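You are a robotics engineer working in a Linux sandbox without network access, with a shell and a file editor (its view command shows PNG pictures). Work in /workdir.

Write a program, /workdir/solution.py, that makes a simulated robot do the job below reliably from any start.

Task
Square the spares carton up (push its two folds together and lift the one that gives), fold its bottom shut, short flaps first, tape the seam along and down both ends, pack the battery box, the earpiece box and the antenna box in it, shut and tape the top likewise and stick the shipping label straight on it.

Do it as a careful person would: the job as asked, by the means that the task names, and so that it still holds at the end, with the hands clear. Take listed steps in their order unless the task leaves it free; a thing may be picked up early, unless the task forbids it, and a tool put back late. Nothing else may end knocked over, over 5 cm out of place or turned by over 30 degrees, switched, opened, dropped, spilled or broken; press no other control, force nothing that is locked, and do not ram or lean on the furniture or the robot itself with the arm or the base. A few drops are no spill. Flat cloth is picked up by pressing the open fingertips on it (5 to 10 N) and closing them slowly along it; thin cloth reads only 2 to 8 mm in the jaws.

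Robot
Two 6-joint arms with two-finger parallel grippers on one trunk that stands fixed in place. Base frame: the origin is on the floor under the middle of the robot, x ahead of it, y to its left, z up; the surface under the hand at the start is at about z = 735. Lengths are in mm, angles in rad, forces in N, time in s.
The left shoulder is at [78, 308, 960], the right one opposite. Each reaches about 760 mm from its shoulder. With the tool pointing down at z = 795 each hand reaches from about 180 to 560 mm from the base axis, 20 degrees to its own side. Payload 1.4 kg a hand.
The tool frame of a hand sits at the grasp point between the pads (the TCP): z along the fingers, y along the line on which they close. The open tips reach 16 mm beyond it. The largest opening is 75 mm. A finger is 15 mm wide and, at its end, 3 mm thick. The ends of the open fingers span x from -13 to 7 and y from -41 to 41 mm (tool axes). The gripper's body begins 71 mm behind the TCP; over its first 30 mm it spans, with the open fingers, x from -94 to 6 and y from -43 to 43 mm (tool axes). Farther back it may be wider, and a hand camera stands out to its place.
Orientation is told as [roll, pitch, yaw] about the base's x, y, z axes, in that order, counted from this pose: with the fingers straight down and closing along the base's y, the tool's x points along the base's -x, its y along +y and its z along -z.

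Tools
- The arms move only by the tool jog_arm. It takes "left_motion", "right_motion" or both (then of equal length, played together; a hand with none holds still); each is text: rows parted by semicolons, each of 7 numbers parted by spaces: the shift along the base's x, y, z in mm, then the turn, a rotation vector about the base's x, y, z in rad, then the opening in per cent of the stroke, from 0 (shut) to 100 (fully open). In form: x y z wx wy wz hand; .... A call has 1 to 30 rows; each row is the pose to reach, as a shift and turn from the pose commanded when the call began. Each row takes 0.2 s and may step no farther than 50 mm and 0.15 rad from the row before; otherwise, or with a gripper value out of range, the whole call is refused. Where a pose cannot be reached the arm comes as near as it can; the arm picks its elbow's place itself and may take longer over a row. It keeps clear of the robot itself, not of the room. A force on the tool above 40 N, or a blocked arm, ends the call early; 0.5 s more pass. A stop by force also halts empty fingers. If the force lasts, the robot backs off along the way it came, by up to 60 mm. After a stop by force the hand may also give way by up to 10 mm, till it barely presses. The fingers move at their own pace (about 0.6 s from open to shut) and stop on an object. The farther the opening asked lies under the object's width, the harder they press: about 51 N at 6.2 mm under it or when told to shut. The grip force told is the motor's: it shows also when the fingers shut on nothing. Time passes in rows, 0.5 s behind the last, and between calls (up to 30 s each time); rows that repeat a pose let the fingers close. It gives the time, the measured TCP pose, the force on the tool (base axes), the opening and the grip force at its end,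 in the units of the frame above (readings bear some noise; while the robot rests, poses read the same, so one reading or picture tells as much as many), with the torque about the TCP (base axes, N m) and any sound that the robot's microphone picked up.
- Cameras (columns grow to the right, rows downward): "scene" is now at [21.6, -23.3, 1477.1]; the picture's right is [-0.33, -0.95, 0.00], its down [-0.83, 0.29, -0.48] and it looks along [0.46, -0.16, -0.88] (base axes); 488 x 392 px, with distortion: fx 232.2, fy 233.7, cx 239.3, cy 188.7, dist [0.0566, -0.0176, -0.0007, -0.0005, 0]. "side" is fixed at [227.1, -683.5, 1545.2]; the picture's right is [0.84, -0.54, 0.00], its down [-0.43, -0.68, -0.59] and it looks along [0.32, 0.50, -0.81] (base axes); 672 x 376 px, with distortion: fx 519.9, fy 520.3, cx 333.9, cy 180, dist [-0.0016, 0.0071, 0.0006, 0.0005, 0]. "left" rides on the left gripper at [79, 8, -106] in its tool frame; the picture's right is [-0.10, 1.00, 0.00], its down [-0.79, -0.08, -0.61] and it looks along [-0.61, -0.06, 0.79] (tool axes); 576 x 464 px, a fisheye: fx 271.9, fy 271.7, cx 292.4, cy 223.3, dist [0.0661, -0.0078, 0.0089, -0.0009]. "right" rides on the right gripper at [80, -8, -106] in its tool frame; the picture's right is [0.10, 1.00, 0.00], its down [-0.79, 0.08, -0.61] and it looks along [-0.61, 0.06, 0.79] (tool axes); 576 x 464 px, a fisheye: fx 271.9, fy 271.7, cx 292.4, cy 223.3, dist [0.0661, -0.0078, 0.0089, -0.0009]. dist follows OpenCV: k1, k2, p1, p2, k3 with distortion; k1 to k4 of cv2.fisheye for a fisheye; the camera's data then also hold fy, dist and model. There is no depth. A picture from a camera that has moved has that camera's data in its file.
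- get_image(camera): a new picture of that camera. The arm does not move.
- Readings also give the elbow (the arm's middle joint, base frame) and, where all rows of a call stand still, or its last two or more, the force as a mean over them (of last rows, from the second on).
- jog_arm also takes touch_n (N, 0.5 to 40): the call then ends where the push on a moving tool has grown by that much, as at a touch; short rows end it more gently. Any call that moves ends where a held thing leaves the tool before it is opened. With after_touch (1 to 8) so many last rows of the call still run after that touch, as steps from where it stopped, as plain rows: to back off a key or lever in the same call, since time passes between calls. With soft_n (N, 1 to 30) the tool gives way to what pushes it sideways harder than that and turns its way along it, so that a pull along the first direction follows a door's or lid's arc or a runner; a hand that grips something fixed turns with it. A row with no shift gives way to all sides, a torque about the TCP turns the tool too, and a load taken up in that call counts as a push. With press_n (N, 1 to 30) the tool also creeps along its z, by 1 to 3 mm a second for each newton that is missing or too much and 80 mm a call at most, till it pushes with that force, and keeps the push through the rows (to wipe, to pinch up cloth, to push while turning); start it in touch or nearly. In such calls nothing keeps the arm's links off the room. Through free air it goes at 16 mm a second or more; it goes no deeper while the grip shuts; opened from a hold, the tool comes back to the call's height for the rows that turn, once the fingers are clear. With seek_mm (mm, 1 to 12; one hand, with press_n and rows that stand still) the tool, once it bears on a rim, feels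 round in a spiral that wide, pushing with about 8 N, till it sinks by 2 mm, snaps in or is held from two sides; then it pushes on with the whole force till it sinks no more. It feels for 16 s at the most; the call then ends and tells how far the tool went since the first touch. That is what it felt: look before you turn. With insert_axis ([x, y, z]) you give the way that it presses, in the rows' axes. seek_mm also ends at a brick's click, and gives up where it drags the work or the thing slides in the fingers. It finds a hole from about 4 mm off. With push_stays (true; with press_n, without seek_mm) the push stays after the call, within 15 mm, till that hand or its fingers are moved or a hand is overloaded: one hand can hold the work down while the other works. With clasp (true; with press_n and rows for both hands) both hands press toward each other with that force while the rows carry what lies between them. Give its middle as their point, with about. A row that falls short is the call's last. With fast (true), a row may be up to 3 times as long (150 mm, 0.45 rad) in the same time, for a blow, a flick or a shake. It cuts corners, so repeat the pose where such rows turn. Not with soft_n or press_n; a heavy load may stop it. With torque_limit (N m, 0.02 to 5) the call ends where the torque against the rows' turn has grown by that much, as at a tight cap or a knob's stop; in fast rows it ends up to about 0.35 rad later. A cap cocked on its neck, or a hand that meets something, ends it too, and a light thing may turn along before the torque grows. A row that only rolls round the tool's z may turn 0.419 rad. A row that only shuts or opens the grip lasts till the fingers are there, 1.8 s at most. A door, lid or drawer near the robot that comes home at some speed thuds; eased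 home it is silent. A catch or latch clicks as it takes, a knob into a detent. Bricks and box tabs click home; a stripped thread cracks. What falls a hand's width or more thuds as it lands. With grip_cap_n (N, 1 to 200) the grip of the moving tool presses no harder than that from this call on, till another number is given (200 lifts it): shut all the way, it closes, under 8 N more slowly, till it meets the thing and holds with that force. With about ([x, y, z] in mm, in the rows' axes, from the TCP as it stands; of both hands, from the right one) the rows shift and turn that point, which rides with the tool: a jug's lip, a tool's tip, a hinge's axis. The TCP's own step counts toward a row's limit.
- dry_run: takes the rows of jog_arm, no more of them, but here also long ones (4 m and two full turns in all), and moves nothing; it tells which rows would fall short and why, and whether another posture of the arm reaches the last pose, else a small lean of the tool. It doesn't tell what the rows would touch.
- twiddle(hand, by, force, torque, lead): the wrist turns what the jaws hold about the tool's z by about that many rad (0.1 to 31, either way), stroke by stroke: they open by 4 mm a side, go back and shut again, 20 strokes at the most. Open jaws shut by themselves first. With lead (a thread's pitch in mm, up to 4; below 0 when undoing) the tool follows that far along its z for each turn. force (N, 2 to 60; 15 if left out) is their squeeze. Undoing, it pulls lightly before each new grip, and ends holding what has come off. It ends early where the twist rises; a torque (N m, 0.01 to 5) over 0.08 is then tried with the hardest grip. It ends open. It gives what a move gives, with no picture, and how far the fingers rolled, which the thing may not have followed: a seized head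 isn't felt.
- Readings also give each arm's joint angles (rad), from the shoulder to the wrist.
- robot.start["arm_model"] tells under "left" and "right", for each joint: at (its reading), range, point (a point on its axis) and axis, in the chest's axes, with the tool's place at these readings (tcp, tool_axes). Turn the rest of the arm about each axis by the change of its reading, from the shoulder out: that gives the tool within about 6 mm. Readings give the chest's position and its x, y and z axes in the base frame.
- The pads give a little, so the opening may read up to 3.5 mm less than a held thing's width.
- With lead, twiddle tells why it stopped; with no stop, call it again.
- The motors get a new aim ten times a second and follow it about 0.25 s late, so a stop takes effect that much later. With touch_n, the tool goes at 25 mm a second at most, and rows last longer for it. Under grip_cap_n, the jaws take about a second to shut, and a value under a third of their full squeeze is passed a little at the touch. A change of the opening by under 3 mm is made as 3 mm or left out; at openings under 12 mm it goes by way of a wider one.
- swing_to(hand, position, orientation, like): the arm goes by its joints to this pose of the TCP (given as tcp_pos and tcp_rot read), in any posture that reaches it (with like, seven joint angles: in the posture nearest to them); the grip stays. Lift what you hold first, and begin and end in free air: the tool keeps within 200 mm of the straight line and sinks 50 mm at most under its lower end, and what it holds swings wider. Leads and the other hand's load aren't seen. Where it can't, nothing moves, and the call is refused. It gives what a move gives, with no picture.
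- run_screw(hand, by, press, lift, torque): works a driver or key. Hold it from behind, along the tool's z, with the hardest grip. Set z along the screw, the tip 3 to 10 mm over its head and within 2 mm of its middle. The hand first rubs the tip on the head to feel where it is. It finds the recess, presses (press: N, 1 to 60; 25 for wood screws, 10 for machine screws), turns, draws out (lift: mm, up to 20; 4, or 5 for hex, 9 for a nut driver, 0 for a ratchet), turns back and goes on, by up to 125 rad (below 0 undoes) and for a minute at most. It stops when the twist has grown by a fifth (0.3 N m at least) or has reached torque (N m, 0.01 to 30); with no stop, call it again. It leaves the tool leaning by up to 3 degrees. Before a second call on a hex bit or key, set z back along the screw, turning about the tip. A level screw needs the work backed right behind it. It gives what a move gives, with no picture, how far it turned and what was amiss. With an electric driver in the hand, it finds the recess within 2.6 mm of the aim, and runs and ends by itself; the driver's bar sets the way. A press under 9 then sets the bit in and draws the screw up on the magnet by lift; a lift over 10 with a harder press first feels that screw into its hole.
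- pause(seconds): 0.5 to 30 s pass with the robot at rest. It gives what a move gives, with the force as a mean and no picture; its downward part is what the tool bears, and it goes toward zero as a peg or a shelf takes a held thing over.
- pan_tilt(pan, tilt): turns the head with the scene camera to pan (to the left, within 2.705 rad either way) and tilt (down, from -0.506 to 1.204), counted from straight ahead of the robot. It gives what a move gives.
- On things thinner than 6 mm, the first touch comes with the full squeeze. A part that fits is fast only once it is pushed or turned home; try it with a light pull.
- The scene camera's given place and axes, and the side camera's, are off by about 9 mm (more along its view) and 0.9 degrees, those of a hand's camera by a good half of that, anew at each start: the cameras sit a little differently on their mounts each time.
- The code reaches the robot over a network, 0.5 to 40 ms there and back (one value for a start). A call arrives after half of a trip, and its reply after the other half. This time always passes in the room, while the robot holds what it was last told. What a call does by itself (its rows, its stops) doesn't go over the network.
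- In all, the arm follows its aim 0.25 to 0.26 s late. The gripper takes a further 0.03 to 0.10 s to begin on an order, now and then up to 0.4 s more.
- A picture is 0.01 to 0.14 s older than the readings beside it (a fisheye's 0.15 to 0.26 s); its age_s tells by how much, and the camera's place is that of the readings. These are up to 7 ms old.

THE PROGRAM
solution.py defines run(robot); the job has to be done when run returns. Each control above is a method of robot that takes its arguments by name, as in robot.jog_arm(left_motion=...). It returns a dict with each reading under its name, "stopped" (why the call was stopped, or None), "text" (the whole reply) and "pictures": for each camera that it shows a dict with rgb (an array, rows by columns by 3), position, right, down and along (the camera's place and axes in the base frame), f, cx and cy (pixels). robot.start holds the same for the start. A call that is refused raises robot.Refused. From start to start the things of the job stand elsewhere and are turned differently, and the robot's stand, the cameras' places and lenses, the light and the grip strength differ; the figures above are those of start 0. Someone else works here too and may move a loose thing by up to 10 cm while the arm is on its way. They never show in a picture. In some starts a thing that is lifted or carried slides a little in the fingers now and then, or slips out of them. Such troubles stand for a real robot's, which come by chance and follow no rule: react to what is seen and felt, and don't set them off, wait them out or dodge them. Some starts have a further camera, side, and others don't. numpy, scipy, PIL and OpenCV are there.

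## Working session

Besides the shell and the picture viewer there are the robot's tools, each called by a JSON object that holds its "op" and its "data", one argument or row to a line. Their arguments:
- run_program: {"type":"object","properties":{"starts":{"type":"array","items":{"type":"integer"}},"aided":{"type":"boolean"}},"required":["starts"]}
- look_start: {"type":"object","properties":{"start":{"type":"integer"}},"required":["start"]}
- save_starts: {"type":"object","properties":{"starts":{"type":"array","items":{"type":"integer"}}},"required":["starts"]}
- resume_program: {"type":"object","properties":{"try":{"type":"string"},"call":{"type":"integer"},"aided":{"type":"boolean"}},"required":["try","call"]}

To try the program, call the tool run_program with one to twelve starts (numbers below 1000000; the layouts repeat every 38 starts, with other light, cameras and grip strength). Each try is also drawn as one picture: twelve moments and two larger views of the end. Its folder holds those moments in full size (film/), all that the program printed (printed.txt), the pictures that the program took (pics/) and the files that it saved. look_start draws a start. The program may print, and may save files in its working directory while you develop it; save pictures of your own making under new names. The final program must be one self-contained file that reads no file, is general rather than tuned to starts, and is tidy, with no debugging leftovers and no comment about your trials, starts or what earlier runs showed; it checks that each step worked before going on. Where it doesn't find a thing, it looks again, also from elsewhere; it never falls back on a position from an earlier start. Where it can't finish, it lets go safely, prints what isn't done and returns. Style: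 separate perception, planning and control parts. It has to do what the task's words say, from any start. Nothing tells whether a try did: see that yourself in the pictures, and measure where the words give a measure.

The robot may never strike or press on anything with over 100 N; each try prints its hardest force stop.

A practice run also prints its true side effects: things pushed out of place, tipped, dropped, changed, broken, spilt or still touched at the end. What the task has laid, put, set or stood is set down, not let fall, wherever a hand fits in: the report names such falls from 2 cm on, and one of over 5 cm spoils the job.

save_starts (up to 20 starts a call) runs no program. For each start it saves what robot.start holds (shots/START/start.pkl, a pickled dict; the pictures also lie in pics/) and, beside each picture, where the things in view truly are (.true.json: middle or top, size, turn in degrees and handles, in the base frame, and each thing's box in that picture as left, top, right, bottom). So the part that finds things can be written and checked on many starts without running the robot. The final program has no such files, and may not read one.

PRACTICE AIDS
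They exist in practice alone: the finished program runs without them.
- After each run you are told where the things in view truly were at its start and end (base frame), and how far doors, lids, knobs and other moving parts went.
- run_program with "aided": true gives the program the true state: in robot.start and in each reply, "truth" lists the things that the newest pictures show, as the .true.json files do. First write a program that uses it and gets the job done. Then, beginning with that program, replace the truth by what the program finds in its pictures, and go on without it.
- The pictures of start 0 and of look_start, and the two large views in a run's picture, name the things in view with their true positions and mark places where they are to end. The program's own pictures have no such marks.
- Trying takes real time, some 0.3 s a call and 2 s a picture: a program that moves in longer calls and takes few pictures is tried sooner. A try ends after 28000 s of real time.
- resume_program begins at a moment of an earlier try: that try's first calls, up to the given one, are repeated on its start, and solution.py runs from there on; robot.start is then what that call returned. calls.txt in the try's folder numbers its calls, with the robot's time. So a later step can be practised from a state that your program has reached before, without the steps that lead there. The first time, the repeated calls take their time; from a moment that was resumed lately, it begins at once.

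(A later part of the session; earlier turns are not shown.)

```bash
cd /workdir/dev; cat kin.py cam.py plan.py
```

```text
import numpy as np
from scipy.spatial.transform import Rotation as Rot

EX, EY, EZ = np.eye(3)
DOWN = np.diag([-1.0, 1.0, -1.0])          # tool axes with the fingers straight down
AHEAD = np.array([[0, 0, 1.0], [0, 1, 0], [-1, 0, 0]])
BASE = {'left': np.array([60.0, 300.0, 960.0]), 'right': np.array([60.0, -300.0, 960.0])}
LIMIT_LO = np.array([-2.58, -1.535, -1.535, -1.535, -1.535, -2.059])
LIMIT_HI = np.array([2.58, 2.059, 1.483, 1.535, 1.535, 2.059])
UPPER, FORE, FORE_BEND = 264.0, np.hypot(245, 60), np.arctan2(60, 245)

def vec(*a): return np.array(a, float)
def unit(v): return np.asarray(v, float) / np.linalg.norm(v)
def rot(axis, angle): return Rot.from_rotvec(unit(axis) * angle).as_matrix()
def rx(a): return rot(EX, a)
def ry(a): return rot(EY, a)
def rz(a): return rot(EZ, a)
def rotvec(R): return Rot.from_matrix(R).as_rotvec()
def from_rpy(rpy): return Rot.from_euler('xyz', rpy).as_matrix() @ DOWN
def to_rpy(R): return Rot.from_matrix(R @ DOWN).as_euler('xyz')

def frame(z, x):
    z = unit(z); x = unit(x - z * (np.asarray(x) @ z))
    return np.column_stack([x, np.cross(z, x), z])

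def joints_of(hand, q):
    s = 1 if hand == 'right' else -1
    return vec(s * q[0], q[1], q[3] - np.pi / 2, q[4], s * (q[5] - np.pi / 2), s * q[6])

def readings_of(hand, a):
    s = 1 if hand == 'right' else -1
    return [s * a[0], a[1], 0.0, a[2] + np.pi / 2, a[3], s * a[4] + np.pi / 2, s * a[5]]

def chain(hand, a):
    R = rz(a[0]); pts = [BASE[hand] + R @ vec(20, 0, 0)]
    for turn, link in ((ry(a[1]), (0, 0, 264)), (ry(a[2]), (245, 0, 60)), (ry(a[3]), (74, 0, 0)),
                       (rz(-a[4]) @ rx(a[5]), (166.3, 0, -44))):
        R = R @ turn
        pts.append(pts[-1] + R @ vec(*link))
    return pts, R @ AHEAD

def fk(hand, a):
    pts, R = chain(hand, a)
    return pts[-1], R

def ik(hand, p, R):
    """Joint angles and the least margin to a limit in rad (below 0: out of reach)."""
    w = p - 166.3 * R[:, 2] - 44 * R[:, 0] - BASE[hand]
    a0 = np.arctan2(w[1], w[0])
    M = rz(-a0) @ R @ AHEAD.T
    a4 = -np.arcsin(np.clip(M[1, 0], -1, 1))
    pitch = np.arctan2(-M[2, 0], M[0, 0])
    a5 = np.arctan2(-M[1, 2], M[1, 1])
    r = np.hypot(w[0], w[1]) - 20 - 74 * np.cos(pitch)
    h = w[2] + 74 * np.sin(pitch)
    d = np.hypot(r, h)
    c = (d * d - UPPER ** 2 - FORE ** 2) / (2 * UPPER * FORE)
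    bend = np.arccos(np.clip(c, -1, 1))
    a1 = np.arctan2(r, h) - np.arctan2(FORE * np.sin(bend), UPPER + FORE * np.cos(bend))
    a2 = bend - np.pi / 2 + FORE_BEND
    a = vec(a0, a1, a2, pitch - a1 - a2, a4, a5)
    margin = min((a - LIMIT_LO).min(), (LIMIT_HI - a).min(), (UPPER + FORE - 8 - d) / 100)
    return a, margin

def jacobian(hand, a):
    """6 x 6: shift of the TCP in mm and turn in rad for a unit turn of each joint."""
    pts, _ = chain(hand, a)
    R1 = rz(a[0]); R4 = R1 @ ry(a[1] + a[2] + a[3])
    axes = [EZ, R1 @ EY, R1 @ EY, R1 @ EY, -R4 @ EZ, R4 @ rz(-a[4]) @ EX]
    at = [BASE[hand], pts[0], pts[1], pts[2], pts[3], pts[3]]
    return np.column_stack([np.r_[np.cross(z, pts[-1] - o), z] for z, o in zip(axes, at)])

def between(a, b, share):
    return a[0] + (b[0] - a[0]) * share, Rot.from_rotvec(rotvec(b[1] @ a[1].T) * share).as_matrix() @ a[1]
import numpy as np, cv2
from kin import *

class View:
    """One picture with its camera: maps between pixels and the base frame."""
    def __init__(self, pic):
        self.rgb = pic.get('rgb')
        self.pos = np.array(pic['position'], float)
        u, _, vt = np.linalg.svd(np.column_stack([pic['right'], pic['down'], pic['along']]))
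        self.R = u @ vt
        self.f = vec(pic['f'], pic.get('fy', pic['f']))
        self.c = vec(pic['cx'], pic['cy'])
        self.dist = np.array(pic.get('dist', np.zeros(5)), float)
        self.fisheye = pic.get('model') == 'fisheye'

    def project(self, pts):
        pts = np.asarray(pts, float)
        q = (pts.reshape(-1, 3) - self.pos) @ self.R
        k = self.dist
        if self.fisheye:
            r = np.hypot(q[:, 0], q[:, 1]) + 1e-9
            t = np.minimum(np.arctan2(r, q[:, 2]), 1.7)
            t2 = t * t
            xy = q[:, :2] * (t * (1 + t2 * (k[0] + t2 * (k[1] + t2 * (k[2] + t2 * k[3])))) / r)[:, None]
        else:
            xy = q[:, :2] / np.maximum(q[:, 2:], 1e-3)
            x, y = xy.T
            r2 = np.minimum(x * x + y * y, 3.5)
            g = 1 + r2 * (k[0] + r2 * (k[1] + r2 * k[4]))
            xy = np.column_stack([x * g + 2 * k[2] * x * y + k[3] * (r2 + 2 * x * x),
                                  y * g + k[2] * (r2 + 2 * y * y) + 2 * k[3] * x * y])
        return (xy * self.f + self.c).reshape(pts.shape[:-1] + (2,))

    def rays(self, px):
        px = np.asarray(px, float)
        xy = (px.reshape(-1, 2) - self.c) / self.f
        k = self.dist
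        if self.fisheye:
            d = np.hypot(*xy.T) + 1e-9
            t = d.copy()
            for _ in range(12):
                t2 = t * t
                t = d / (1 + t2 * (k[0] + t2 * (k[1] + t2 * (k[2] + t2 * k[3]))))
            q = np.column_stack([xy * (np.sin(t) / d)[:, None], np.cos(t)])
        else:
            xy = cv2.undistortPoints(xy[:, None], np.eye(3), k)[:, 0]
            q = np.column_stack([xy, np.ones(len(xy))])
            q /= np.linalg.norm(q, axis=1)[:, None]
        return (q @ self.R.T).reshape(px.shape[:-1] + (3,))

    def on_plane(self, px, z, normal=EZ):
        d = self.rays(px)
        return self.pos + d * ((z - self.pos @ normal) / (d @ normal))[..., None]

    def sample(self, pts, image=None):
        px = self.project(pts).astype(np.float32)
        return cv2.remap(self.rgb if image is None else image, px[..., 0], px[..., 1], cv2.INTER_LINEAR)
import numpy as np
from kin import *

def turns(axis, angle):
    """Rotation matrices about a coordinate axis for an array of angles."""
    angle = np.asarray(angle, float)
    R = np.zeros(angle.shape + (3, 3))
    i, j = (axis + 1) % 3, (axis + 2) % 3
    R[..., axis, axis] = 1
    R[..., i, i] = R[..., j, j] = np.cos(angle)
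    R[..., j, i] = np.sin(angle)
    R[..., i, j] = -np.sin(angle)
    return R

def links(hand, a):
    """Shoulder, elbow, start of the forearm, wrist and TCP, and the tool's axes, for joint angles (..., 6)."""
    R = turns(2, a[..., 0])
    shoulder = BASE[hand] + R @ vec(20, 0, 0)
    R = R @ turns(1, a[..., 1])
    elbow = shoulder + R @ vec(0, 0, 264)
    R = R @ turns(1, a[..., 2])
    fore, wrist = elbow + R @ vec(40, 0, 55), elbow + R @ vec(245, 0, 60)
    R = R @ turns(1, a[..., 3])
    hub = wrist + R @ vec(74, 0, 0)
    R = R @ turns(2, -a[..., 4]) @ turns(0, a[..., 5])
    return shoulder, elbow, fore, wrist, hub + R @ vec(166.3, 0, -44), R @ AHEAD

def solve(hand, p, R):
    """Joint angles for poses (..., 3), (..., 3, 3), and the least margin to a limit in rad."""
    w = p - 166.3 * R[..., 2] - 44 * R[..., 0] - BASE[hand]
    a0 = np.arctan2(w[..., 1], w[..., 0])
    M = turns(2, -a0) @ R @ AHEAD.T
    pitch = np.arctan2(-M[..., 2, 0], M[..., 0, 0])
    r, h = np.hypot(w[..., 0], w[..., 1]) - 20 - 74 * np.cos(pitch), w[..., 2] + 74 * np.sin(pitch)
    d = np.hypot(r, h)
    bend = np.arccos(np.clip((d * d - UPPER ** 2 - FORE ** 2) / (2 * UPPER * FORE), -1, 1))
    a1 = np.arctan2(r, h) - np.arctan2(FORE * np.sin(bend), UPPER + FORE * np.cos(bend))
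    a2 = bend - np.pi / 2 + FORE_BEND
    a = np.stack([a0, a1, a2, pitch - a1 - a2, -np.arcsin(np.clip(M[..., 1, 0], -1, 1)),
                  np.arctan2(-M[..., 1, 2], M[..., 1, 1])], -1)
    return a, np.minimum(np.minimum(a - LIMIT_LO, LIMIT_HI - a).min(-1), (UPPER + FORE - 8 - d) / 100)

HAND_BALLS = np.array([(-44, 0, -200, 42), (-44, 0, -150, 42), (-66, 0, -92, 42), (-26, 0, -92, 42),
                       (79, 0, -106, 20), (35, 0, -125, 14)], float)
FINGER_BALLS = np.array([(-3, 2, 9, 8), (-8, 5, -8, 13), (-18, 9, -32, 20), (-34, 12, -58, 26)], float)

def tool_balls(opening, held=None):
    """Balls (x, y, z, radius in tool axes) that cover the hand and what it holds."""
    finger = FINGER_BALLS + vec(0, opening / 2, 0, 0)
    return np.vstack([HAND_BALLS, finger, finger * vec(1, -1, 1, 1)] + ([] if held is None else [held]))

def arm_balls(hand, a, tool):
    shoulder, elbow, fore, wrist, p, R = links(hand, a)
    arm = [shoulder + (elbow - shoulder) * k for k in (0.3, 0.55, 0.8, 1)] + [fore + (wrist - fore) * k for k in (0, 0.25, 0.5, 0.75, 1)]
    at = np.concatenate([np.stack(arm, -2), p[..., None, :] + tool[:, :3] @ np.swapaxes(R, -1, -2)], -2)
    return at, np.r_[[40] * 4, [37] * 4, 40, tool[:, 3]]

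class Block:
    """A box in the room: its middle, its axes and its half sizes."""
    def __init__(self, middle, R, half):
        self.middle, self.R, self.half = np.array(middle, float), R, np.array(half, float)
    def gap(self, pts):
        d = np.abs((pts - self.middle) @ self.R) - self.half
        return np.linalg.norm(np.maximum(d, 0), axis=-1) + np.minimum(d.max(-1), 0)

class Balls:
    def __init__(self, at, radii):
        self.at, self.radii = at, radii
    def gap(self, pts):
        d2 = (pts * pts).sum(-1)[..., None] - 2 * pts @ self.at.T + (self.at * self.at).sum(-1)
        return (np.sqrt(np.maximum(d2, 0)) - self.radii).min(-1)

PLATFORM = Block((-32, 0, 593), np.eye(3), (200, 390, 300))
MAST = Block((0, 0, 1250), np.eye(3), (50, 50, 350))

def clearance(hand, a, tool, obstacles):
    """The least distance between the arm and the room, or its own hand and upper arm."""
    at, radii = arm_balls(hand, a, tool)
    gaps = [(o.gap(at) - radii).min(-1) for o in obstacles]
    gaps.append((PLATFORM.gap(at[..., 4:, :]) - radii[4:] - 5).min(-1))
    gaps.append((MAST.gap(at) - radii).min(-1))
    own = np.linalg.norm(at[..., :3, None, :] - at[..., None, 10:, :], axis=-1) - 40 - radii[10:]
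    foot = np.linalg.norm(at[..., 9:, :] - BASE[hand], axis=-1) - 60 - radii[9:]
    return np.min(gaps + [own.min((-1, -2)), foot.min(-1)], 0)

def route(hand, start, goal, tool, obstacles, margin=25.0, level=None):
    """A short way through joint space that keeps clear; near its ends it may be as close as they are."""
    rng = np.random.default_rng(0)
    ends = np.array([start, goal])
    end_gap = clearance(hand, ends, tool, obstacles) - 3
    end_at = links(hand, ends)[4]

    def rate(ways, steps):
        share = np.linspace(0, 1, steps)[:, None]
        a = (ways[:, :-1, None] * (1 - share) + ways[:, 1:, None] * share).reshape(len(ways), -1, 6)
        p = links(hand, a)[4]
        need = np.minimum(margin, (end_gap + 0.25 * np.linalg.norm(p[..., None, :] - end_at, axis=-1)).min(-1))
        short = np.maximum(need - clearance(hand, a, tool, obstacles), 0).max(-1)
        length = np.linalg.norm(np.diff(p, axis=1), axis=-1).sum(-1) + 150 * np.linalg.norm(np.diff(a, axis=1), axis=-1).sum(-1)
        return short, length + 300 * short

    way = start + (goal - start) * np.linspace(0, 1, 5)[:, None]
    short, cost = rate(way[None], 12)
    if short[0] == 0:
        return ends
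    for spread in (0.5, 0.5, 0.35, 0.25, 0.15, 0.1, 0.06, 0.6, 0.6, 0.4, 0.4, 0.25, 0.15, 0.1, 0.05):
        ways = np.repeat(way[None], 100, 0)
        ways[1:, 1:-1] += spread * (0.6 * rng.normal(size=(99, 1, 6)) + 0.5 * rng.normal(size=(99, 3, 6))) * vec(0.6, 0.7, 0.7, 1, 1, 1)
        ways[:, 1:-1] = np.clip(ways[:, 1:-1], LIMIT_LO + vec(0.1, 0.1, 0.4, 0.1, 0.2, 0.1), LIMIT_HI - vec(0.1, 0.1, 0.1, 0.1, 0.2, 0.1))
        short, cost = rate(ways, 8)
        way, short = ways[cost.argmin()], short[cost.argmin()]
        if short < 2 and spread < 0.07:
            break
    return way if short < 0.5 * margin else None

def attitudes(tilts=range(0, 81, 10), headings=range(0, 360, 15), rolls=range(0, 360, 30)):
    """Tool axes (n, 3, 3): tilted from straight down toward a heading, then rolled; all in degrees."""
    grid = np.radians([(t, h, r) for t in tilts for h in (headings if t else [0]) for r in rolls])
    return turns(2, grid[:, 1]) @ turns(1, -grid[:, 0]) @ DOWN @ turns(2, grid[:, 2])

def ease(hand, p, R, tool, obstacles):
    """How well each of n ways (p: n, m, 3; R: n, m, 3, 3) suits an arm: 1 is roomy, below 0 impossible."""
    a, margin = solve(hand, p, R)
    score = np.minimum(margin.min(-1) / 0.4, 1.5)
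    if a.shape[1] > 1:
        score[np.abs(np.diff(a, axis=1)).max((1, 2)) > 1.6] = -1
    good = score > 0
    if good.any():
        room = np.minimum(clearance(hand, a[good], tool, obstacles).min(-1) / 30, 1.5)
        score[good] = np.minimum(score[good], room) + 0.1 * np.maximum(score[good], room) * (room > 0)
    return score

def best_attitude(hand, tips, tool, obstacles, choices=None):
    """The fixed tool axes with which the fingertips best pass through these points."""
    R = (attitudes() if choices is None else choices)[:, None]
    p = np.asarray(tips)[None] - 16 * R[..., 2]
    score = ease(hand, p, np.broadcast_to(R, p.shape + (3,)), tool, obstacles)
    return R[score.argmax(), 0], score.max()

def sweep(hand, tips, R, tool):
    """The room that an arm takes while its fingertips pass through these points."""
    at, radii = arm_balls(hand, solve(hand, tips - 16 * R[:, 2], np.broadcast_to(R, tips.shape + (3,)))[0], tool)
    return Balls(at.reshape(-1, 3), np.tile(radii, len(tips)))

def best_pair(first, ways, tools, obstacles, tries=6):
    """Tool axes for both hands; ways: hand -> choices of fingertip paths. Gives hand -> (path, axes), and their ease."""
    second = 'left' if first == 'right' else 'right'
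    R = attitudes()
    ranked = {}
    for hand in (first, second):
        tips = np.array(ways[hand])[:, None]
        p = (tips - 16 * R[None, :, None, :, 2]).reshape((-1,) + tips.shape[2:])
        axes = np.broadcast_to(np.tile(R, (len(tips), 1, 1))[:, None], p.shape + (3,))
        score = ease(hand, p, axes, tools[hand], obstacles)
        order = np.argsort(-score)[:400]
        ranked[hand] = p[order], axes[order], score[order]
    best = -9, None
    (p1, R1, s1), (p2, R2, s2) = ranked[first], ranked[second]
    at, radii = arm_balls(second, solve(second, p2, R2)[0], tools[second])
    for i in range(0, 400, 8):
        if s1[i] > best[0]:
            tips = p1[i] + 16 * R1[i, 0, :, 2]
            room = (sweep(first, tips, R1[i, 0], tools[first]).gap(at) - radii).min((1, 2))
            score = np.minimum(np.minimum(s2, s1[i]), room / 40) + 0.02 * s2
            j = score.argmax()
            if score[j] > best[0]:
                best = score[j], {first: (tips, R1[i, 0]), second: (p2[j] + 16 * R2[j, 0, :, 2], R2[j, 0])}
    return best[1], best[0]

def glide(hand, p, R, tool, obstacles, limit=None, apart=None):
    """Picks one of n poses at each of m stations (p: m, n, 3; R: m, n, 3, 3), so that the arm has room and the hand turns little."""
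    m, n = p.shape[:2]
    score = ease(hand, p.reshape(-1, 1, 3), R.reshape(-1, 1, 3, 3), tool, obstacles).reshape(m, n)
    if limit is not None:
        score = np.minimum(score, limit)
    a = solve(hand, p, R)[0]
    own = np.exp(np.minimum(-score / 0.2, 12))
    cost, back = own[0], []
    for i in range(1, m):
        flat = R[i - 1].reshape(n, 9)
        total = cost[:, None] + 2.0 * (3 - flat @ flat.T) + 9 * (np.abs(a[i - 1, :, None, 5] - a[i, :, 5]) > 1.5)
        back.append(total.argmin(0))
        cost = total.min(0) + own[i]
    picks = [cost.argmin()]
    for b in reversed(back):
        picks.insert(0, b[picks[0]])
    picks = np.arange(m), picks
    return score[picks].min(), p[picks], R[picks]
```

```bash
cd /workdir/dev; cat ctl.py dbg.py job.py
```

```text
import numpy as np
from kin import *
from cam import View
from plan import *

HANDS = ('left', 'right')
STIFFNESS = vec(80, 80, 80, 10, 10, 10) * 1000.0     # N mm / rad
NONE = np.zeros(3)

class Aim:
    """Where a hand is to be (p, R), its opening, and the force it is to exert there."""
    def __init__(self, p=None, R=None, grip=None, push=None):
        self.p, self.R, self.grip, self.push = p, R, grip, push
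    def after(self, last):
        return Aim(*(getattr(last, k) if getattr(self, k) is None else getattr(self, k) for k in ('p', 'R', 'grip', 'push')))

class Body:
    def __init__(self, robot):
        self.robot = robot
        self.state = robot.start
        self.cmd = {h: self.pose(h) for h in HANDS}
        self.aim = {h: Aim(*self.pose(h), min(100.0, self.state[h + '_width'] / 0.749), NONE) for h in HANDS}
        self.load = {h: (0.0, NONE) for h in HANDS}       # weight in N and its middle in tool axes
        self.held = {h: None for h in HANDS}
        self.room = {'table': [Block((700, 0, 700), np.eye(3), (500, 1200, 35))]}
        self.trim = {h: np.zeros(6) for h in HANDS}
        self.point = {h: NONE for h in HANDS}             # where the push acts, in tool axes

    def pose(self, hand):
        return np.array(self.state[hand + '_tcp_pos'], float), from_rpy(self.state[hand + '_tcp_rot'])
    def width(self, hand): return self.state[hand + '_width']
    def joints(self, hand): return ik(hand, *self.pose(hand))[0]

    def wrench(self, hand):
        """What the hand exerts, from how far its joints are bent off their aim."""
        a = self.joints(hand)
        torque = STIFFNESS * (ik(hand, *self.cmd[hand])[0] - a)
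        return np.linalg.solve(jacobian(hand, a).T, torque)

    def force(self, hand):
        a = self.joints(hand)
        weight, middle = self.load[hand]
        J = jacobian(hand, a)
        torque = STIFFNESS * (ik(hand, *self.cmd[hand])[0] - a) - J.T @ np.r_[weight * EZ, np.cross(self.pose(hand)[1] @ middle, weight * EZ)]
        w = vec(1, 1, 1, 6, 6, 6)
        at = J[:3] + np.cross(J[3:].T, self.pose(hand)[1] @ self.point[hand]).T
        return np.linalg.lstsq(at.T * w[:, None], torque * w, rcond=None)[0]

    def look(self, camera):
        return View(self.robot.get_image(camera=camera)['pictures'][camera])

    def command(self, hand, aim):
        a, margin = ik(hand, aim.p, aim.R)
        if margin < -0.003:
            raise RuntimeError('%s out of reach %s %s %.2f' % (hand, aim.p, np.degrees(a), margin))
        weight, middle = self.load[hand]
        wrench = np.r_[aim.push + weight * EZ, np.cross(aim.R @ middle, weight * EZ) + np.cross(aim.R @ self.point[hand], aim.push)]
        a = a + jacobian(hand, a).T @ wrench / STIFFNESS + self.trim[hand]
        return fk(hand, np.clip(a, LIMIT_LO + vec(0, 0, 0.25, 0, 0, 0) + 0.01, LIMIT_HI - 0.01))

    def play(self, aims, **options):
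        """aims: hand -> list of Aim, one for each 0.2 s; long steps are split."""
        n = max(len(r) for r in aims.values())
        rows = {h: [] for h in aims}
        last = {h: self.cmd[h] for h in aims}
        for i in range(n):
            now = {h: r[min(i, len(r) - 1)] for h, r in aims.items()}
            goal = {h: self.command(h, now[h]) for h in aims}
            parts = 1 + int(max(max(np.linalg.norm(goal[h][0] - last[h][0]) / 48,
                                    np.linalg.norm(rotvec(goal[h][1] @ last[h][1].T)) / 0.145) for h in aims))
            for h in aims:
                rows[h] += [(*between(last[h], goal[h], k / parts), now[h]) for k in range(1, parts + 1)]
            last = goal
        for i in range(0, len(rows[h]), 30):
            args = {}
            for h, r in rows.items():
                p0, R0 = self.cmd[h]
                args[h + '_motion'] = '; '.join('%.2f %.2f %.2f %.4f %.4f %.4f %.1f' % (
                    *(p - p0), *rotvec(R @ R0.T), aim.grip) for p, R, aim in r[i:i + 30])
            self.state = self.robot.jog_arm(**args, **options)
            cut = self.state['stopped'] or any('out of reach' in k for k in self.state)
            for h, r in rows.items():
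                p, R, aim = r[i:i + 30][-1]
                self.cmd[h] = self.pose(h) if cut else (p, R)
                self.aim[h] = Aim(*self.pose(h), aim.grip, NONE) if cut else aim
            if cut:
                if not self.state['stopped']: raise RuntimeError('out of reach')
                return False
        return True

    def go(self, left=None, right=None, step=35.0, turn=0.13, ramp=4.0, **options):
        """Straight moves through lists of Aim; the two hands' lists run in step."""
        ways = {h: [w] if isinstance(w, Aim) else list(w) for h, w in zip(HANDS, (left, right)) if w is not None}
        last = {h: self.aim[h] for h in ways}
        rows = {h: [] for h in ways}
        for i in range(max(len(w) for w in ways.values())):
            goal = {h: w[min(i, len(w) - 1)].after(last[h]) for h, w in ways.items()}
            n = 1 + int(0.999 * max(max(np.linalg.norm(goal[h].p - last[h].p) / step,
                                        np.linalg.norm(rotvec(goal[h].R @ last[h].R.T)) / turn,
                                        np.linalg.norm(goal[h].push - last[h].push) / ramp) for h in ways))
            for h in ways:
                a, b = last[h], goal[h]
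                rows[h] += [Aim(*between((a.p, a.R), (b.p, b.R), k / n), b.grip, a.push + (b.push - a.push) * k / n)
                            for k in range(1, n + 1)]
            last = goal
        return self.play(rows, **options)

    def balls(self, hand, grip=None):
        return tool_balls(0.75 * (self.aim[hand].grip if grip is None else grip), self.held[hand])

    def around(self, hand, without=()):
        """All that this arm has to keep clear of."""
        other = HANDS[hand == 'left']
        things = [b for name, blocks in self.room.items() if name not in without for b in blocks]
        at, radii = arm_balls(other, self.joints(other), self.balls(other))
        return things + [Balls(at, radii + 15)]

    def travel(self, hand, goal, step=45.0, turn=0.14, margin=25.0):
        """Takes a hand through free air to an Aim, round what stands in the way."""
        last = self.aim[hand]
        goal = goal.after(last)
        self.command(hand, goal)
        way = route(hand, ik(hand, last.p, last.R)[0], ik(hand, goal.p, goal.R)[0],
                    self.balls(hand, max(last.grip, goal.grip)), self.around(hand), margin)
        if way is None:
            raise RuntimeError('no free way for the %s arm' % hand)
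        fine = np.vstack([np.linspace(a, b, 60) for a, b in zip(way, way[1:])])
        p, R = links(hand, fine)[4:]
        used = np.r_[0, np.cumsum(np.maximum(np.linalg.norm(np.diff(p, axis=0), axis=1) / step,
                                             np.linalg.norm(np.diff(R, axis=0), axis=(1, 2)) / 1.414 / turn))]
        marks = np.linspace(0, used[-1], int(used[-1]) + 2)[1:]
        joints = np.column_stack([np.interp(marks, used, f) for f in fine.T])
        return self.play({hand: [Aim(*fk(hand, a), goal.grip, NONE) for a in joints]})

    def jaws(self, left=None, right=None, **options):
        return self.go(*(None if g is None else Aim(grip=g) for g in (left, right)), **options)
import pickle,os,sys,json,time,traceback,numpy as np
np.set_printoptions(precision=1,suppress=True,linewidth=200)
_f=None
def log(*a):
    global _f
    if _f is None: _f=open('log.txt','a')
    print(*a,file=_f,flush=True)
class Spy:
    """dev wrapper: logs every call"""
    def __init__(s,robot):
        s._r=robot; s.start=robot.start; s.Refused=robot.Refused; s.n=0; s.truth={}; s.hist=open('hist.pkl','ab'); s.last=robot.start
        s._t(robot.start); s.t0=time.time()
    def _t(s,r):
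        for t in r.get('truth') or []: s.truth[t['name']]=t
    def __getattr__(s,name):
        f=getattr(s._r,name)
        def g(**kw):
            s.n+=1
            try: r=f(**kw)
            except s.Refused as e:
                log('#%d %s REFUSED %s'%(s.n,name,e)); raise
            s._t(r)
            if r.get('truth'): s.last=r
            pickle.dump((s.n,name,kw,{k:v for k,v in r.items() if k!='pictures'}),s.hist); s.hist.flush()
            if name!='get_image':
                hs=[h for h in('left','right') if h+'_motion' in kw or kw.get('hand')==h]
                o={k:v for k,v in kw.items() if 'motion' not in k}
                known=('stopped','text','t','truth','pictures','chest position','chest axes','head pan, tilt')
                ex={k:v for k,v in r.items() if k not in known and not any(k==h+x for h in('left','right') for x in('_tcp_pos','_tcp_rot','_wrist_force','_torque','_width','_grip_force','_joint angles','_elbow','_mean force'," joints allow a turn about the tool's z of"))}
                log('#%d t%.0f'%(s.n,r.get('t',0)),name if name!='jog_arm' else '',o or '',*['%s %s F%s w%.1f'%(h[0].upper(),np.array(r[h+'_tcp_pos']).round().astype(int),np.array(r[h+'_wrist_force']).round().astype(int),r[h+'_width']) for h in hs if h+'_tcp_pos' in r],'STOP '+str(r['stopped']) if r.get('stopped') else '',ex or '')
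            else: log('#%d pic %s'%(s.n,kw['camera']))
            return r
        return g
    def carton(s,tag=''):
        T=s.truth
        log(tag,'CARTON',{k.replace('spares carton','').replace(' flap','').strip():(t.get('now') if 'now' in t else (t.get('centre',t.get('top')),t.get('yaw'),t.get('tilt'))) for k,t in T.items() if 'carton' in k})
    def brief(s,tag=''):
        T=s.truth; g=lambda k:T.get('spares carton '+k,{}).get('now','?')
        c=T.get('spares carton',{})
        log('   ',tag,'carton',c.get('centre'),c.get('yaw'),c.get('tilt'),'wall',g('left wall'),g('right wall'),'bot LRFB',[g(k+' bottom flap') for k in('left','right','front','back')],'top',[g(k+' top flap') for k in('left','right','front','back')])
def keep(B,extra=None):
    """remember the controller state after this call, for resume"""
    pickle.dump((B.robot.n,np.array(B.state['left_tcp_pos']+B.state['right_tcp_pos']),B.state['t'],{k:v for k,v in B.__dict__.items() if k not in('robot','state')},B.robot.truth,extra),open('keep.pkl','ab'))
def restore(B,run,call):
    import glob
    f=open(glob.glob('/workdir/runs/'+run+'*')[0]+'/keep.pkl','rb'); got=None
    while True:
        try: k=pickle.load(f)
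        except EOFError: break
        if k[0]<=call: got=k
    B.__dict__.update(got[3]); B.robot.truth={**got[4],**B.robot.truth}; B.robot.n=call
    if 'left_tcp_pos' in B.state: log('restore err',np.abs(got[1]-np.array(B.state['left_tcp_pos']+B.state['right_tcp_pos'])).max())
    return got[5]
def watch(B):
    old=B.play
    def play(*a,**k):
        r=old(*a,**k); d=B.__dict__.pop('play'); keep(B); B.play=d; return r
    B.play=play
from dbg import *
from ctl import *
TABLE=735.0
def tip(p,R,**k): return Aim(p-16*R[:,2],R,**k)
def tip_of(B,h):
    p,R=B.pose(h); return p+16*R[:,2]
def truth_carton(robot):
    """centre and axes (u,v,w) from the live truth"""
    T={t['name']:t for t in robot.last.get('truth') or []}
    g=lambda k:vec(*T['spares carton'+k]['centre']) if 'spares carton'+k in T else None
    W=[T[k] for k in T if k.endswith('wall')]
    if not W: return None
    v=-unit(T['spares carton left wall']['axis'] if 'spares carton left wall' in T else W[0]['axis'])
    t=np.radians(W[0]['now'] if 'back' not in W[0]['name'] else 180-W[0]['now']); d=86.75*vec(np.cos(t),np.sin(t))
    P=[(g(k),q) for k,q in(('',-d),(' back wall',d),(' left wall',(-121.75,0)),(' right wall',(121.75,0))) if g(k) is not None]
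    if len(P)<2: return None
    X=np.array([p for p,_ in P]); Q=np.array([(q[0],0,q[1]) for _,q in P])
    R=Rot.align_vectors(np.r_[X-X.mean(0),[200*v]],np.r_[Q-Q.mean(0),[200*EY]])[0].as_matrix()
    return X.mean(0)-R@Q.mean(0),R
def say(robot,tag):
    k=truth_carton(robot); T=robot.truth; g=lambda k:T.get('spares carton '+k,{}).get('now','?')
    s='?' if k is None else 'o %s yaw %.0f tip %.0f roll %.0f'%(k[0].round().astype(int),np.degrees(np.arctan2(k[1][1,0],k[1][0,0])),np.degrees(np.arctan2(-k[1][2,1],k[1][2,2])),np.degrees(k[1][2,0]))
    log('   ',tag,s,'w',g('left wall'),'bot',*[g(k+' bottom flap') for k in('left','right','front','back')],'top',*[g(k+' top flap') for k in('left','right','front','back')])
def clasp_tool(n,m,beta,roll):
    z=np.cos(np.radians(beta))*n+np.sin(np.radians(beta))*m
    return z
d=np.radians
def truth_room(B,robot):
    for t in robot.truth.values():
        if 'carton' not in t['name'] and 'size' in t and 'centre' in t:
            B.room[t['name']]=[Block(t['centre'],rz(d(t.get('yaw',0))),vec(*t['size'])/2)]
    k=truth_carton(robot)
    if k is not None: B.room['carton']=[Block(k[0],k[1],(124,133,89))]
def tell(R):
    z=R[:,2]; t=np.degrees(np.arccos(-z[2])); h=np.degrees(np.arctan2(z[1],z[0]))
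    Q=(rz(d(h))@ry(-d(t))@DOWN).T@R
    return '(t%.0f h%.0f r%.0f)'%(t,h,np.degrees(np.arctan2(Q[1,0],Q[0,0])))
class Stand:
    """a standing carton: middle of its rim, yaw"""
    def __init__(s,x,y,rim,yaw):
        s.o=vec(x,y,rim); s.R=rz(yaw); s.a,s.b=s.R[:,0],s.R[:,1]
        s.sides={'s-':(-s.a,121.75,87),'s+':(s.a,121.75,87),'l-':(-s.b,86.75,122),'l+':(s.b,86.75,122)}
    def at(s,side,inward,up,along=0):
        n,h,_=s.sides[side]; return s.o+n*(h-inward)+up*EZ+along*np.cross(EZ,n)
    def wall(s,side):
        n,h,w=s.sides[side]; H=(s.o[2]-TABLE)/2
        return Block(s.o+n*h-H*EZ,np.column_stack([n,np.cross(EZ,n),EZ]),(2,w,H))
    def flap(s,side,angle=0):
        n,h,w=s.sides[side]; t=np.cross(EZ,n); Q=rot(t,-d(angle))@np.column_stack([n,t,EZ])
        return Block(s.o+n*h+Q[:,2]*43,Q,(2,w,43))
    def walls(s): return [s.wall(k) for k in s.sides]
def truth_stand(robot):
    c,R=truth_carton(robot); yaw=np.arctan2(R[1,0],R[0,0])
    if np.cos(yaw+0.6)<0: yaw+=np.pi
    return Stand(c[0],c[1],c[2]+49,yaw)
def att(t,h,r): return rz(d(h))@ry(-d(t))@DOWN@rz(d(r))
def pinch_plan(B,hand,S,side,angles,obstacles,alongs=(-45,-20,0,20,45)):
    n,h,w=S.sides[side]; t=np.cross(EZ,n); P=[];Rs=[];par=[]
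    for s in alongs:
        for lean in range(-60,61,10):
            for roll in(1,-1):
                z=-np.cos(d(lean))*EZ+np.sin(d(lean))*t; R0=frame(z,roll*np.cross(n,z))
                Q=[rot(t,-d(f)) for f in angles]
                p=[S.at(side,0,0,s)+q@EZ*68 for q in Q]; R=[q@R0 for q in Q]
                P.append([p[0]+45*Q[0][:,2]]+p); Rs.append([R[0]]+R); par.append((s,lean,roll))
    P,Rs=np.array(P),np.array(Rs)
    sc=np.min([ease(hand,P[:,:2],Rs[:,:2],tool_balls(45),obstacles),ease(hand,P[:,1:],Rs[:,1:],tool_balls(4),obstacles),
               ease(hand,P[:,1:2],Rs[:,1:2],HAND_BALLS,[S.flap(side,angles[0])])+0.3],0)
    i=sc.argmax(); log('pinch',hand,side,par[i],'%.2f'%sc[i],tell(Rs[i,1]))
    return [Aim(p,R) for p,R in zip(P[i],Rs[i])]
def pinch(B,hand,way,press=3):
    B.travel(hand,Aim(way[0].p,way[0].R,60))
    B.go(**{hand:way[1]},step=15)
    B.go(**{hand:[Aim(grip=g) for g in(30,10,0,0,0)]})
    if way[2:]: B.go(**{hand:[Aim(a.p,a.R,push=-press*EZ) for a in way[2:]]},turn=0.06)
def unpinch(B,hand):
    B.go(**{hand:[Aim(grip=g,push=NONE) for g in(15,30,45,60)]})
    B.go(**{hand:Aim(B.aim[hand].p-45*B.aim[hand].R[:,2]+15*EZ)},step=15)
def push_flap(robot,B,hand,side,way,others,S=None,verbose=True):
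    if S is None: B.look('scene'); S=truth_stand(robot)
    T=np.array([S.at(side,*w) for w in way])
    R,sc=best_attitude(hand,T,tool_balls(0),B.around(hand,['carton'])+others); log('push',hand,side,tell(R),'%.2f'%sc)
    B.travel(hand,tip(T[0],R,grip=0))
    for w,t in zip(way[1:],T[1:]):
        B.go(**{hand:tip(t,R)},step=12)
        if verbose: B.look('scene'); say(robot,w); log(B.force(hand))
    return R
TIPPING=((0,-20,0,0,0),(10,-12,.1,0,.5),(25,-8,.35,2,.5),(40,-6,.6,5,.7),(55,-5,.85,8,1),(65,-4,1,8,1),(65,-3,1,0,0),(73,-2,1,0,0),(81,-1,1,0,-.3),(89,-1,1,0,-.5))
def tipping_plan(B,c,yaw0,goal,yaw1,far=133,hands=HANDS):
    """c: middle of the lying carton's walls; far: from there to its far end"""
    p0=vec(c[0],c[1],TABLE)+rz(yaw0)@EY*far; p1=vec(goal[0],goal[1],TABLE)-rz(yaw1)@EY*89
    par=[(s,t,roll) for s in(-60,-40,-20,0,20,40) for t in range(-60,61,10) for roll in(1,-1)]
    P=[];Rs=[]
    for s,t,roll in par:
        z=np.cos(d(t))*EY-np.sin(d(t))*EX; R0=frame(z,roll*np.cross(EZ,z))
        def pose(a,f,k,dz,ft):
            C=rz(yaw0+(yaw1-yaw0)*k)@rx(-d(a))
            return p0+(p1-p0)*k+dz*EZ+C@(vec(s,-48-far,176)+rx(d(f))@vec(0,-66,0)),C@rx(d(ft))@R0
        p,R=pose(0,0,0,0,-20); out=[(p-rz(yaw0)@vec(0,50,0)+8*EZ,R),(p,R)]+[pose(a,f,k,dz,f) for a,f,k,dz,_ in TIPPING]
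        out.append((out[-1][0]+55*EZ,out[-1][1]))
        P.append([o[0] for o in out]); Rs.append([o[1] for o in out])
    P,Rs=np.array(P),np.array(Rs); body=[Block(c,rz(yaw0),(124,133,89))]
    best=(-9,)
    for hand in hands:
        sc=np.minimum(ease(hand,P,Rs,tool_balls(10),[b for k,v in B.room.items() if k!='carton' for b in v]),ease(hand,P[:,1:2],Rs[:,1:2],HAND_BALLS,body)+0.3)
        i=sc.argmax(); log('tipping',hand,par[i],'%.2f'%sc[i])
        if sc[i]>best[0]: best=sc[i],hand,P[i],Rs[i]
    return best[1:]
def tip_up(robot,B,hand,P,R):
    go=lambda w,**k:B.go(**{hand:w},**k)
    B.travel(hand,Aim(P[0],R[0],70)); go(Aim(P[1]),step=15)
    go([Aim(grip=25)]*3+[Aim(P[1]+(P[2]-P[1])*k,R[2],g) for k,g in((.25,18),(.5,12),(.75,6),(1,0),(1,0),(1,0))])
    B.look('scene'); say(robot,'pinched')
    for i in range(3,len(P)-1):
        go(Aim(P[i],R[i],push=TIPPING[i-2][4]*EZ),step=12,turn=0.05)
        B.look('scene'); say(robot,TIPPING[i-2][0])
    go([Aim(grip=g,push=NONE) for g in(8,16,24,32,40)]); go(Aim(P[-1]),step=15)
    B.look('scene'); say(robot,'stood')
def fold_plan(B,hand,S,side,way,share,obstacles,alongs=(0,),tilts0=(20,35,50,60,70),tilts1=(10,20,30,40,50,60),lean=None):
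    """way: (inward, up); the tilt goes from a first to a last value as share tells"""
    n=S.sides[side][0]
    g=np.array([(a,t0,t1,h,r) for a in alongs for t0 in tilts0 for t1 in tilts1 if t1<=t0 for h in range(-120,121,15) for r in(-90,-60,-30,0,30,60,90)],float)
    tilt=d(g[:,1:2]+(g[:,2:3]-g[:,1:2])*np.array(share))
    R=turns(2,d(g[:,3:4]))@turns(1,-tilt)@DOWN@turns(2,d(g[:,4:5]))
    T=np.array([S.at(side,*w) for w in way])+g[:,0,None,None]*np.cross(EZ,n)
    P=T-16*R[...,2]
    sc=ease(hand,P,R,tool_balls(0),obstacles)
    if lean is not None: sc=np.minimum(sc,lean(R[...,2]@n/-R[...,2,2]))
    i=sc.argmax(); log('fold',hand,side,g[i],'%.2f'%sc[i])
    return [Aim(p,r,0,NONE) for p,r in zip(P[i],R[i])]
def walk(robot,B,hand,way,tags,every=1):
    for i,(a,t) in enumerate(zip(way,tags)):
        B.go(**{hand:a},step=12,turn=0.08)
        if i%every==every-1 or i==len(way)-1: B.look('scene'); say(robot,t); log(B.force(hand))
def see(robot,B,angles={}):
    B.look('scene'); S=truth_stand(robot); B.room['carton']=S.walls()+[S.flap(k,angles.get(k,0)) for k in S.sides]; return S
def crease_plan(B,hand,S,side,obstacles,angles=(0,0,12,25,38,50,60,75,92,110,128,145,160)):
    """the shut fingers lie across the flap's edge from inside and bear it down, then go on with their tips"""
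    n=S.sides[side][0]; t=np.cross(EZ,n); h0=np.degrees(np.arctan2(n[1],n[0]))
    g=np.array([(s,t0,t1,h,h1,r) for s in(-20,0,20) for t0 in(58,62,66) for t1 in(20,25,30) for h in range(-20,21,10) for h1 in(0,.5,1) for r in(0,)],float)
    s,t0,t1,h,h1,r=g.T[:,:,None]; f=d(np.array(angles,float)); k=np.clip((np.array(angles)-56)/50,0,1)
    R=turns(2,d(h0+h*(1+(h1-1)*k)))@turns(1,-d(t0+(t1-t0)*k))@DOWN@turns(2,d(r*(1-k)))
    along=np.cos(f)[:,None]*EZ-np.sin(f)[:,None]*n; out=np.sin(f)[:,None]*EZ+np.cos(f)[:,None]*n
    z=R[...,2]; over=np.maximum((z*out).sum(-1),0)[...,None]
    T=S.at(side,0,0)+s[...,None]*t+(85-24*np.sqrt(1-over**2))*along+(24*over+6)*out+24*(z[:,:1]@t)[...,None]*t
    T[:,0]+=25*EZ
    P=T-16*z
    sc=ease(hand,P,R,tool_balls(0),obstacles)
    i=sc.argmax(); log('crease',hand,side,g[i],'%.2f'%sc[i],tell(R[i,0]),tell(R[i,-1]))
    return [Aim(p,q,0,-EZ*np.interp(a,(0,25,60,90),(7,6,4.5,3))*(j>0)) for j,(p,q,a) in enumerate(zip(P[i],R[i],angles))],angles
def grip_long(B,S,s=-70,tilt=55):
    """left hand pinches the far long flap near the near-left end"""
    R=S.R@att(tilt,0,0); p=S.at('l+',0,66)+s*S.a
    return [Aim(p+45*EZ,R),Aim(p,R)]
def move_stand(B,hand,S,S2,push=0):
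    a=B.aim[hand]; Q=S2.R@S.R.T
    B.go(**{hand:Aim(S2.o+Q@(a.p-S.o),Q@a.R,push=push*EZ)},step=10,turn=0.04)
def short_flap(robot,B,S,side,down,hold=8,verbose=False,skip=False):
    W,tags=crease_plan(B,'right',S,side,B.around('right',['carton'])+[b for k in S.sides if k!=side for b in(S.flap(k,115*(k in down)),S.wall(k))])
    B.travel('right',W[0])
    if skip: W=W[:1]+[Aim(W[7].p+25*EZ,W[7].R,0,NONE)]*6+W[7:]
    if verbose: walk(robot,B,'right',W[1:],tags[1:],2)
    else: B.go(right=W[1:],step=8,turn=0.06)
    robot.pause(seconds=hold)
    B.go(right=[Aim(w.p,w.R,push=NONE) for w in W[-2:6:-1]]+[Aim(W[0].p,W[0].R)],step=25)

def long_plan(B,S,side,obstacles,angles=(0,0,10,20,32,45,57,70,82,92)):
    """the left hand's shut fingers lie aslant across the long flap's edge and bear it down"""
    n=S.sides[side][0]; t=S.a; sign=np.sign(n@S.b); h0=np.degrees(np.arctan2(t[1],t[0]))
    g=np.array([(s,t0,t1,h,h1) for s in(-85,-65,-45,-25) for t0 in(66,70,74,78) for t1 in(30,40,50) for h in(30,40,50,60) for h1 in(0,.5,1)],float)
    g=g[np.tan(d(g[:,1]))*np.sin(d(g[:,3]))>np.tan(d(58))]
    s,t0,t1,h,h1=g.T[:,:,None]; f=d(np.array(angles,float)); k=np.clip((np.array(angles)-50)/40,0,1)
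    R=turns(2,d(h0+sign*h*(1+(h1-1)*k)))@turns(1,-d(t0+(t1-t0)*k))@DOWN
    along=np.cos(f)[:,None]*EZ-np.sin(f)[:,None]*n; out=np.sin(f)[:,None]*EZ+np.cos(f)[:,None]*n
    z=R[...,2]; over=np.maximum((z*out).sum(-1)/np.sqrt(1-(z@t)**2),0)[...,None]
    T=S.at(side,0,4)+s[...,None]*t+(85-22*np.sqrt(1-over**2))*along+(22*over+6)*out+22*((z[:,:1]@t)/np.sqrt(1-(z[:,:1]@t)**2))[...,None]*t
    T[:,0]+=25*EZ
    P=T-16*z
    sc=ease('left',P,R,tool_balls(0),obstacles)
    i=sc.argmax(); log('long',side,g[i],'%.2f'%sc[i],tell(R[i,0]),tell(R[i,-1]))
    return [Aim(p,q,0,(-EZ*np.interp(a,(0,25,60,90),(10,11,8,6))-n*np.interp(a,(0,10,20,45),(0,3,3,0)))*(j>0)) for j,(p,q,a) in enumerate(zip(P[i],R[i],angles))],angles
def hold_both(S,s=-70,tilt=55,push=12):
    R=S.R@att(tilt,0,0); p=S.o+s*S.a+10*EZ
    return [tip(p+70*EZ,R,grip=100,push=NONE),tip(p+35*EZ,R,grip=100,push=-3*EZ),tip(p,R,grip=100,push=-push*EZ)]
```

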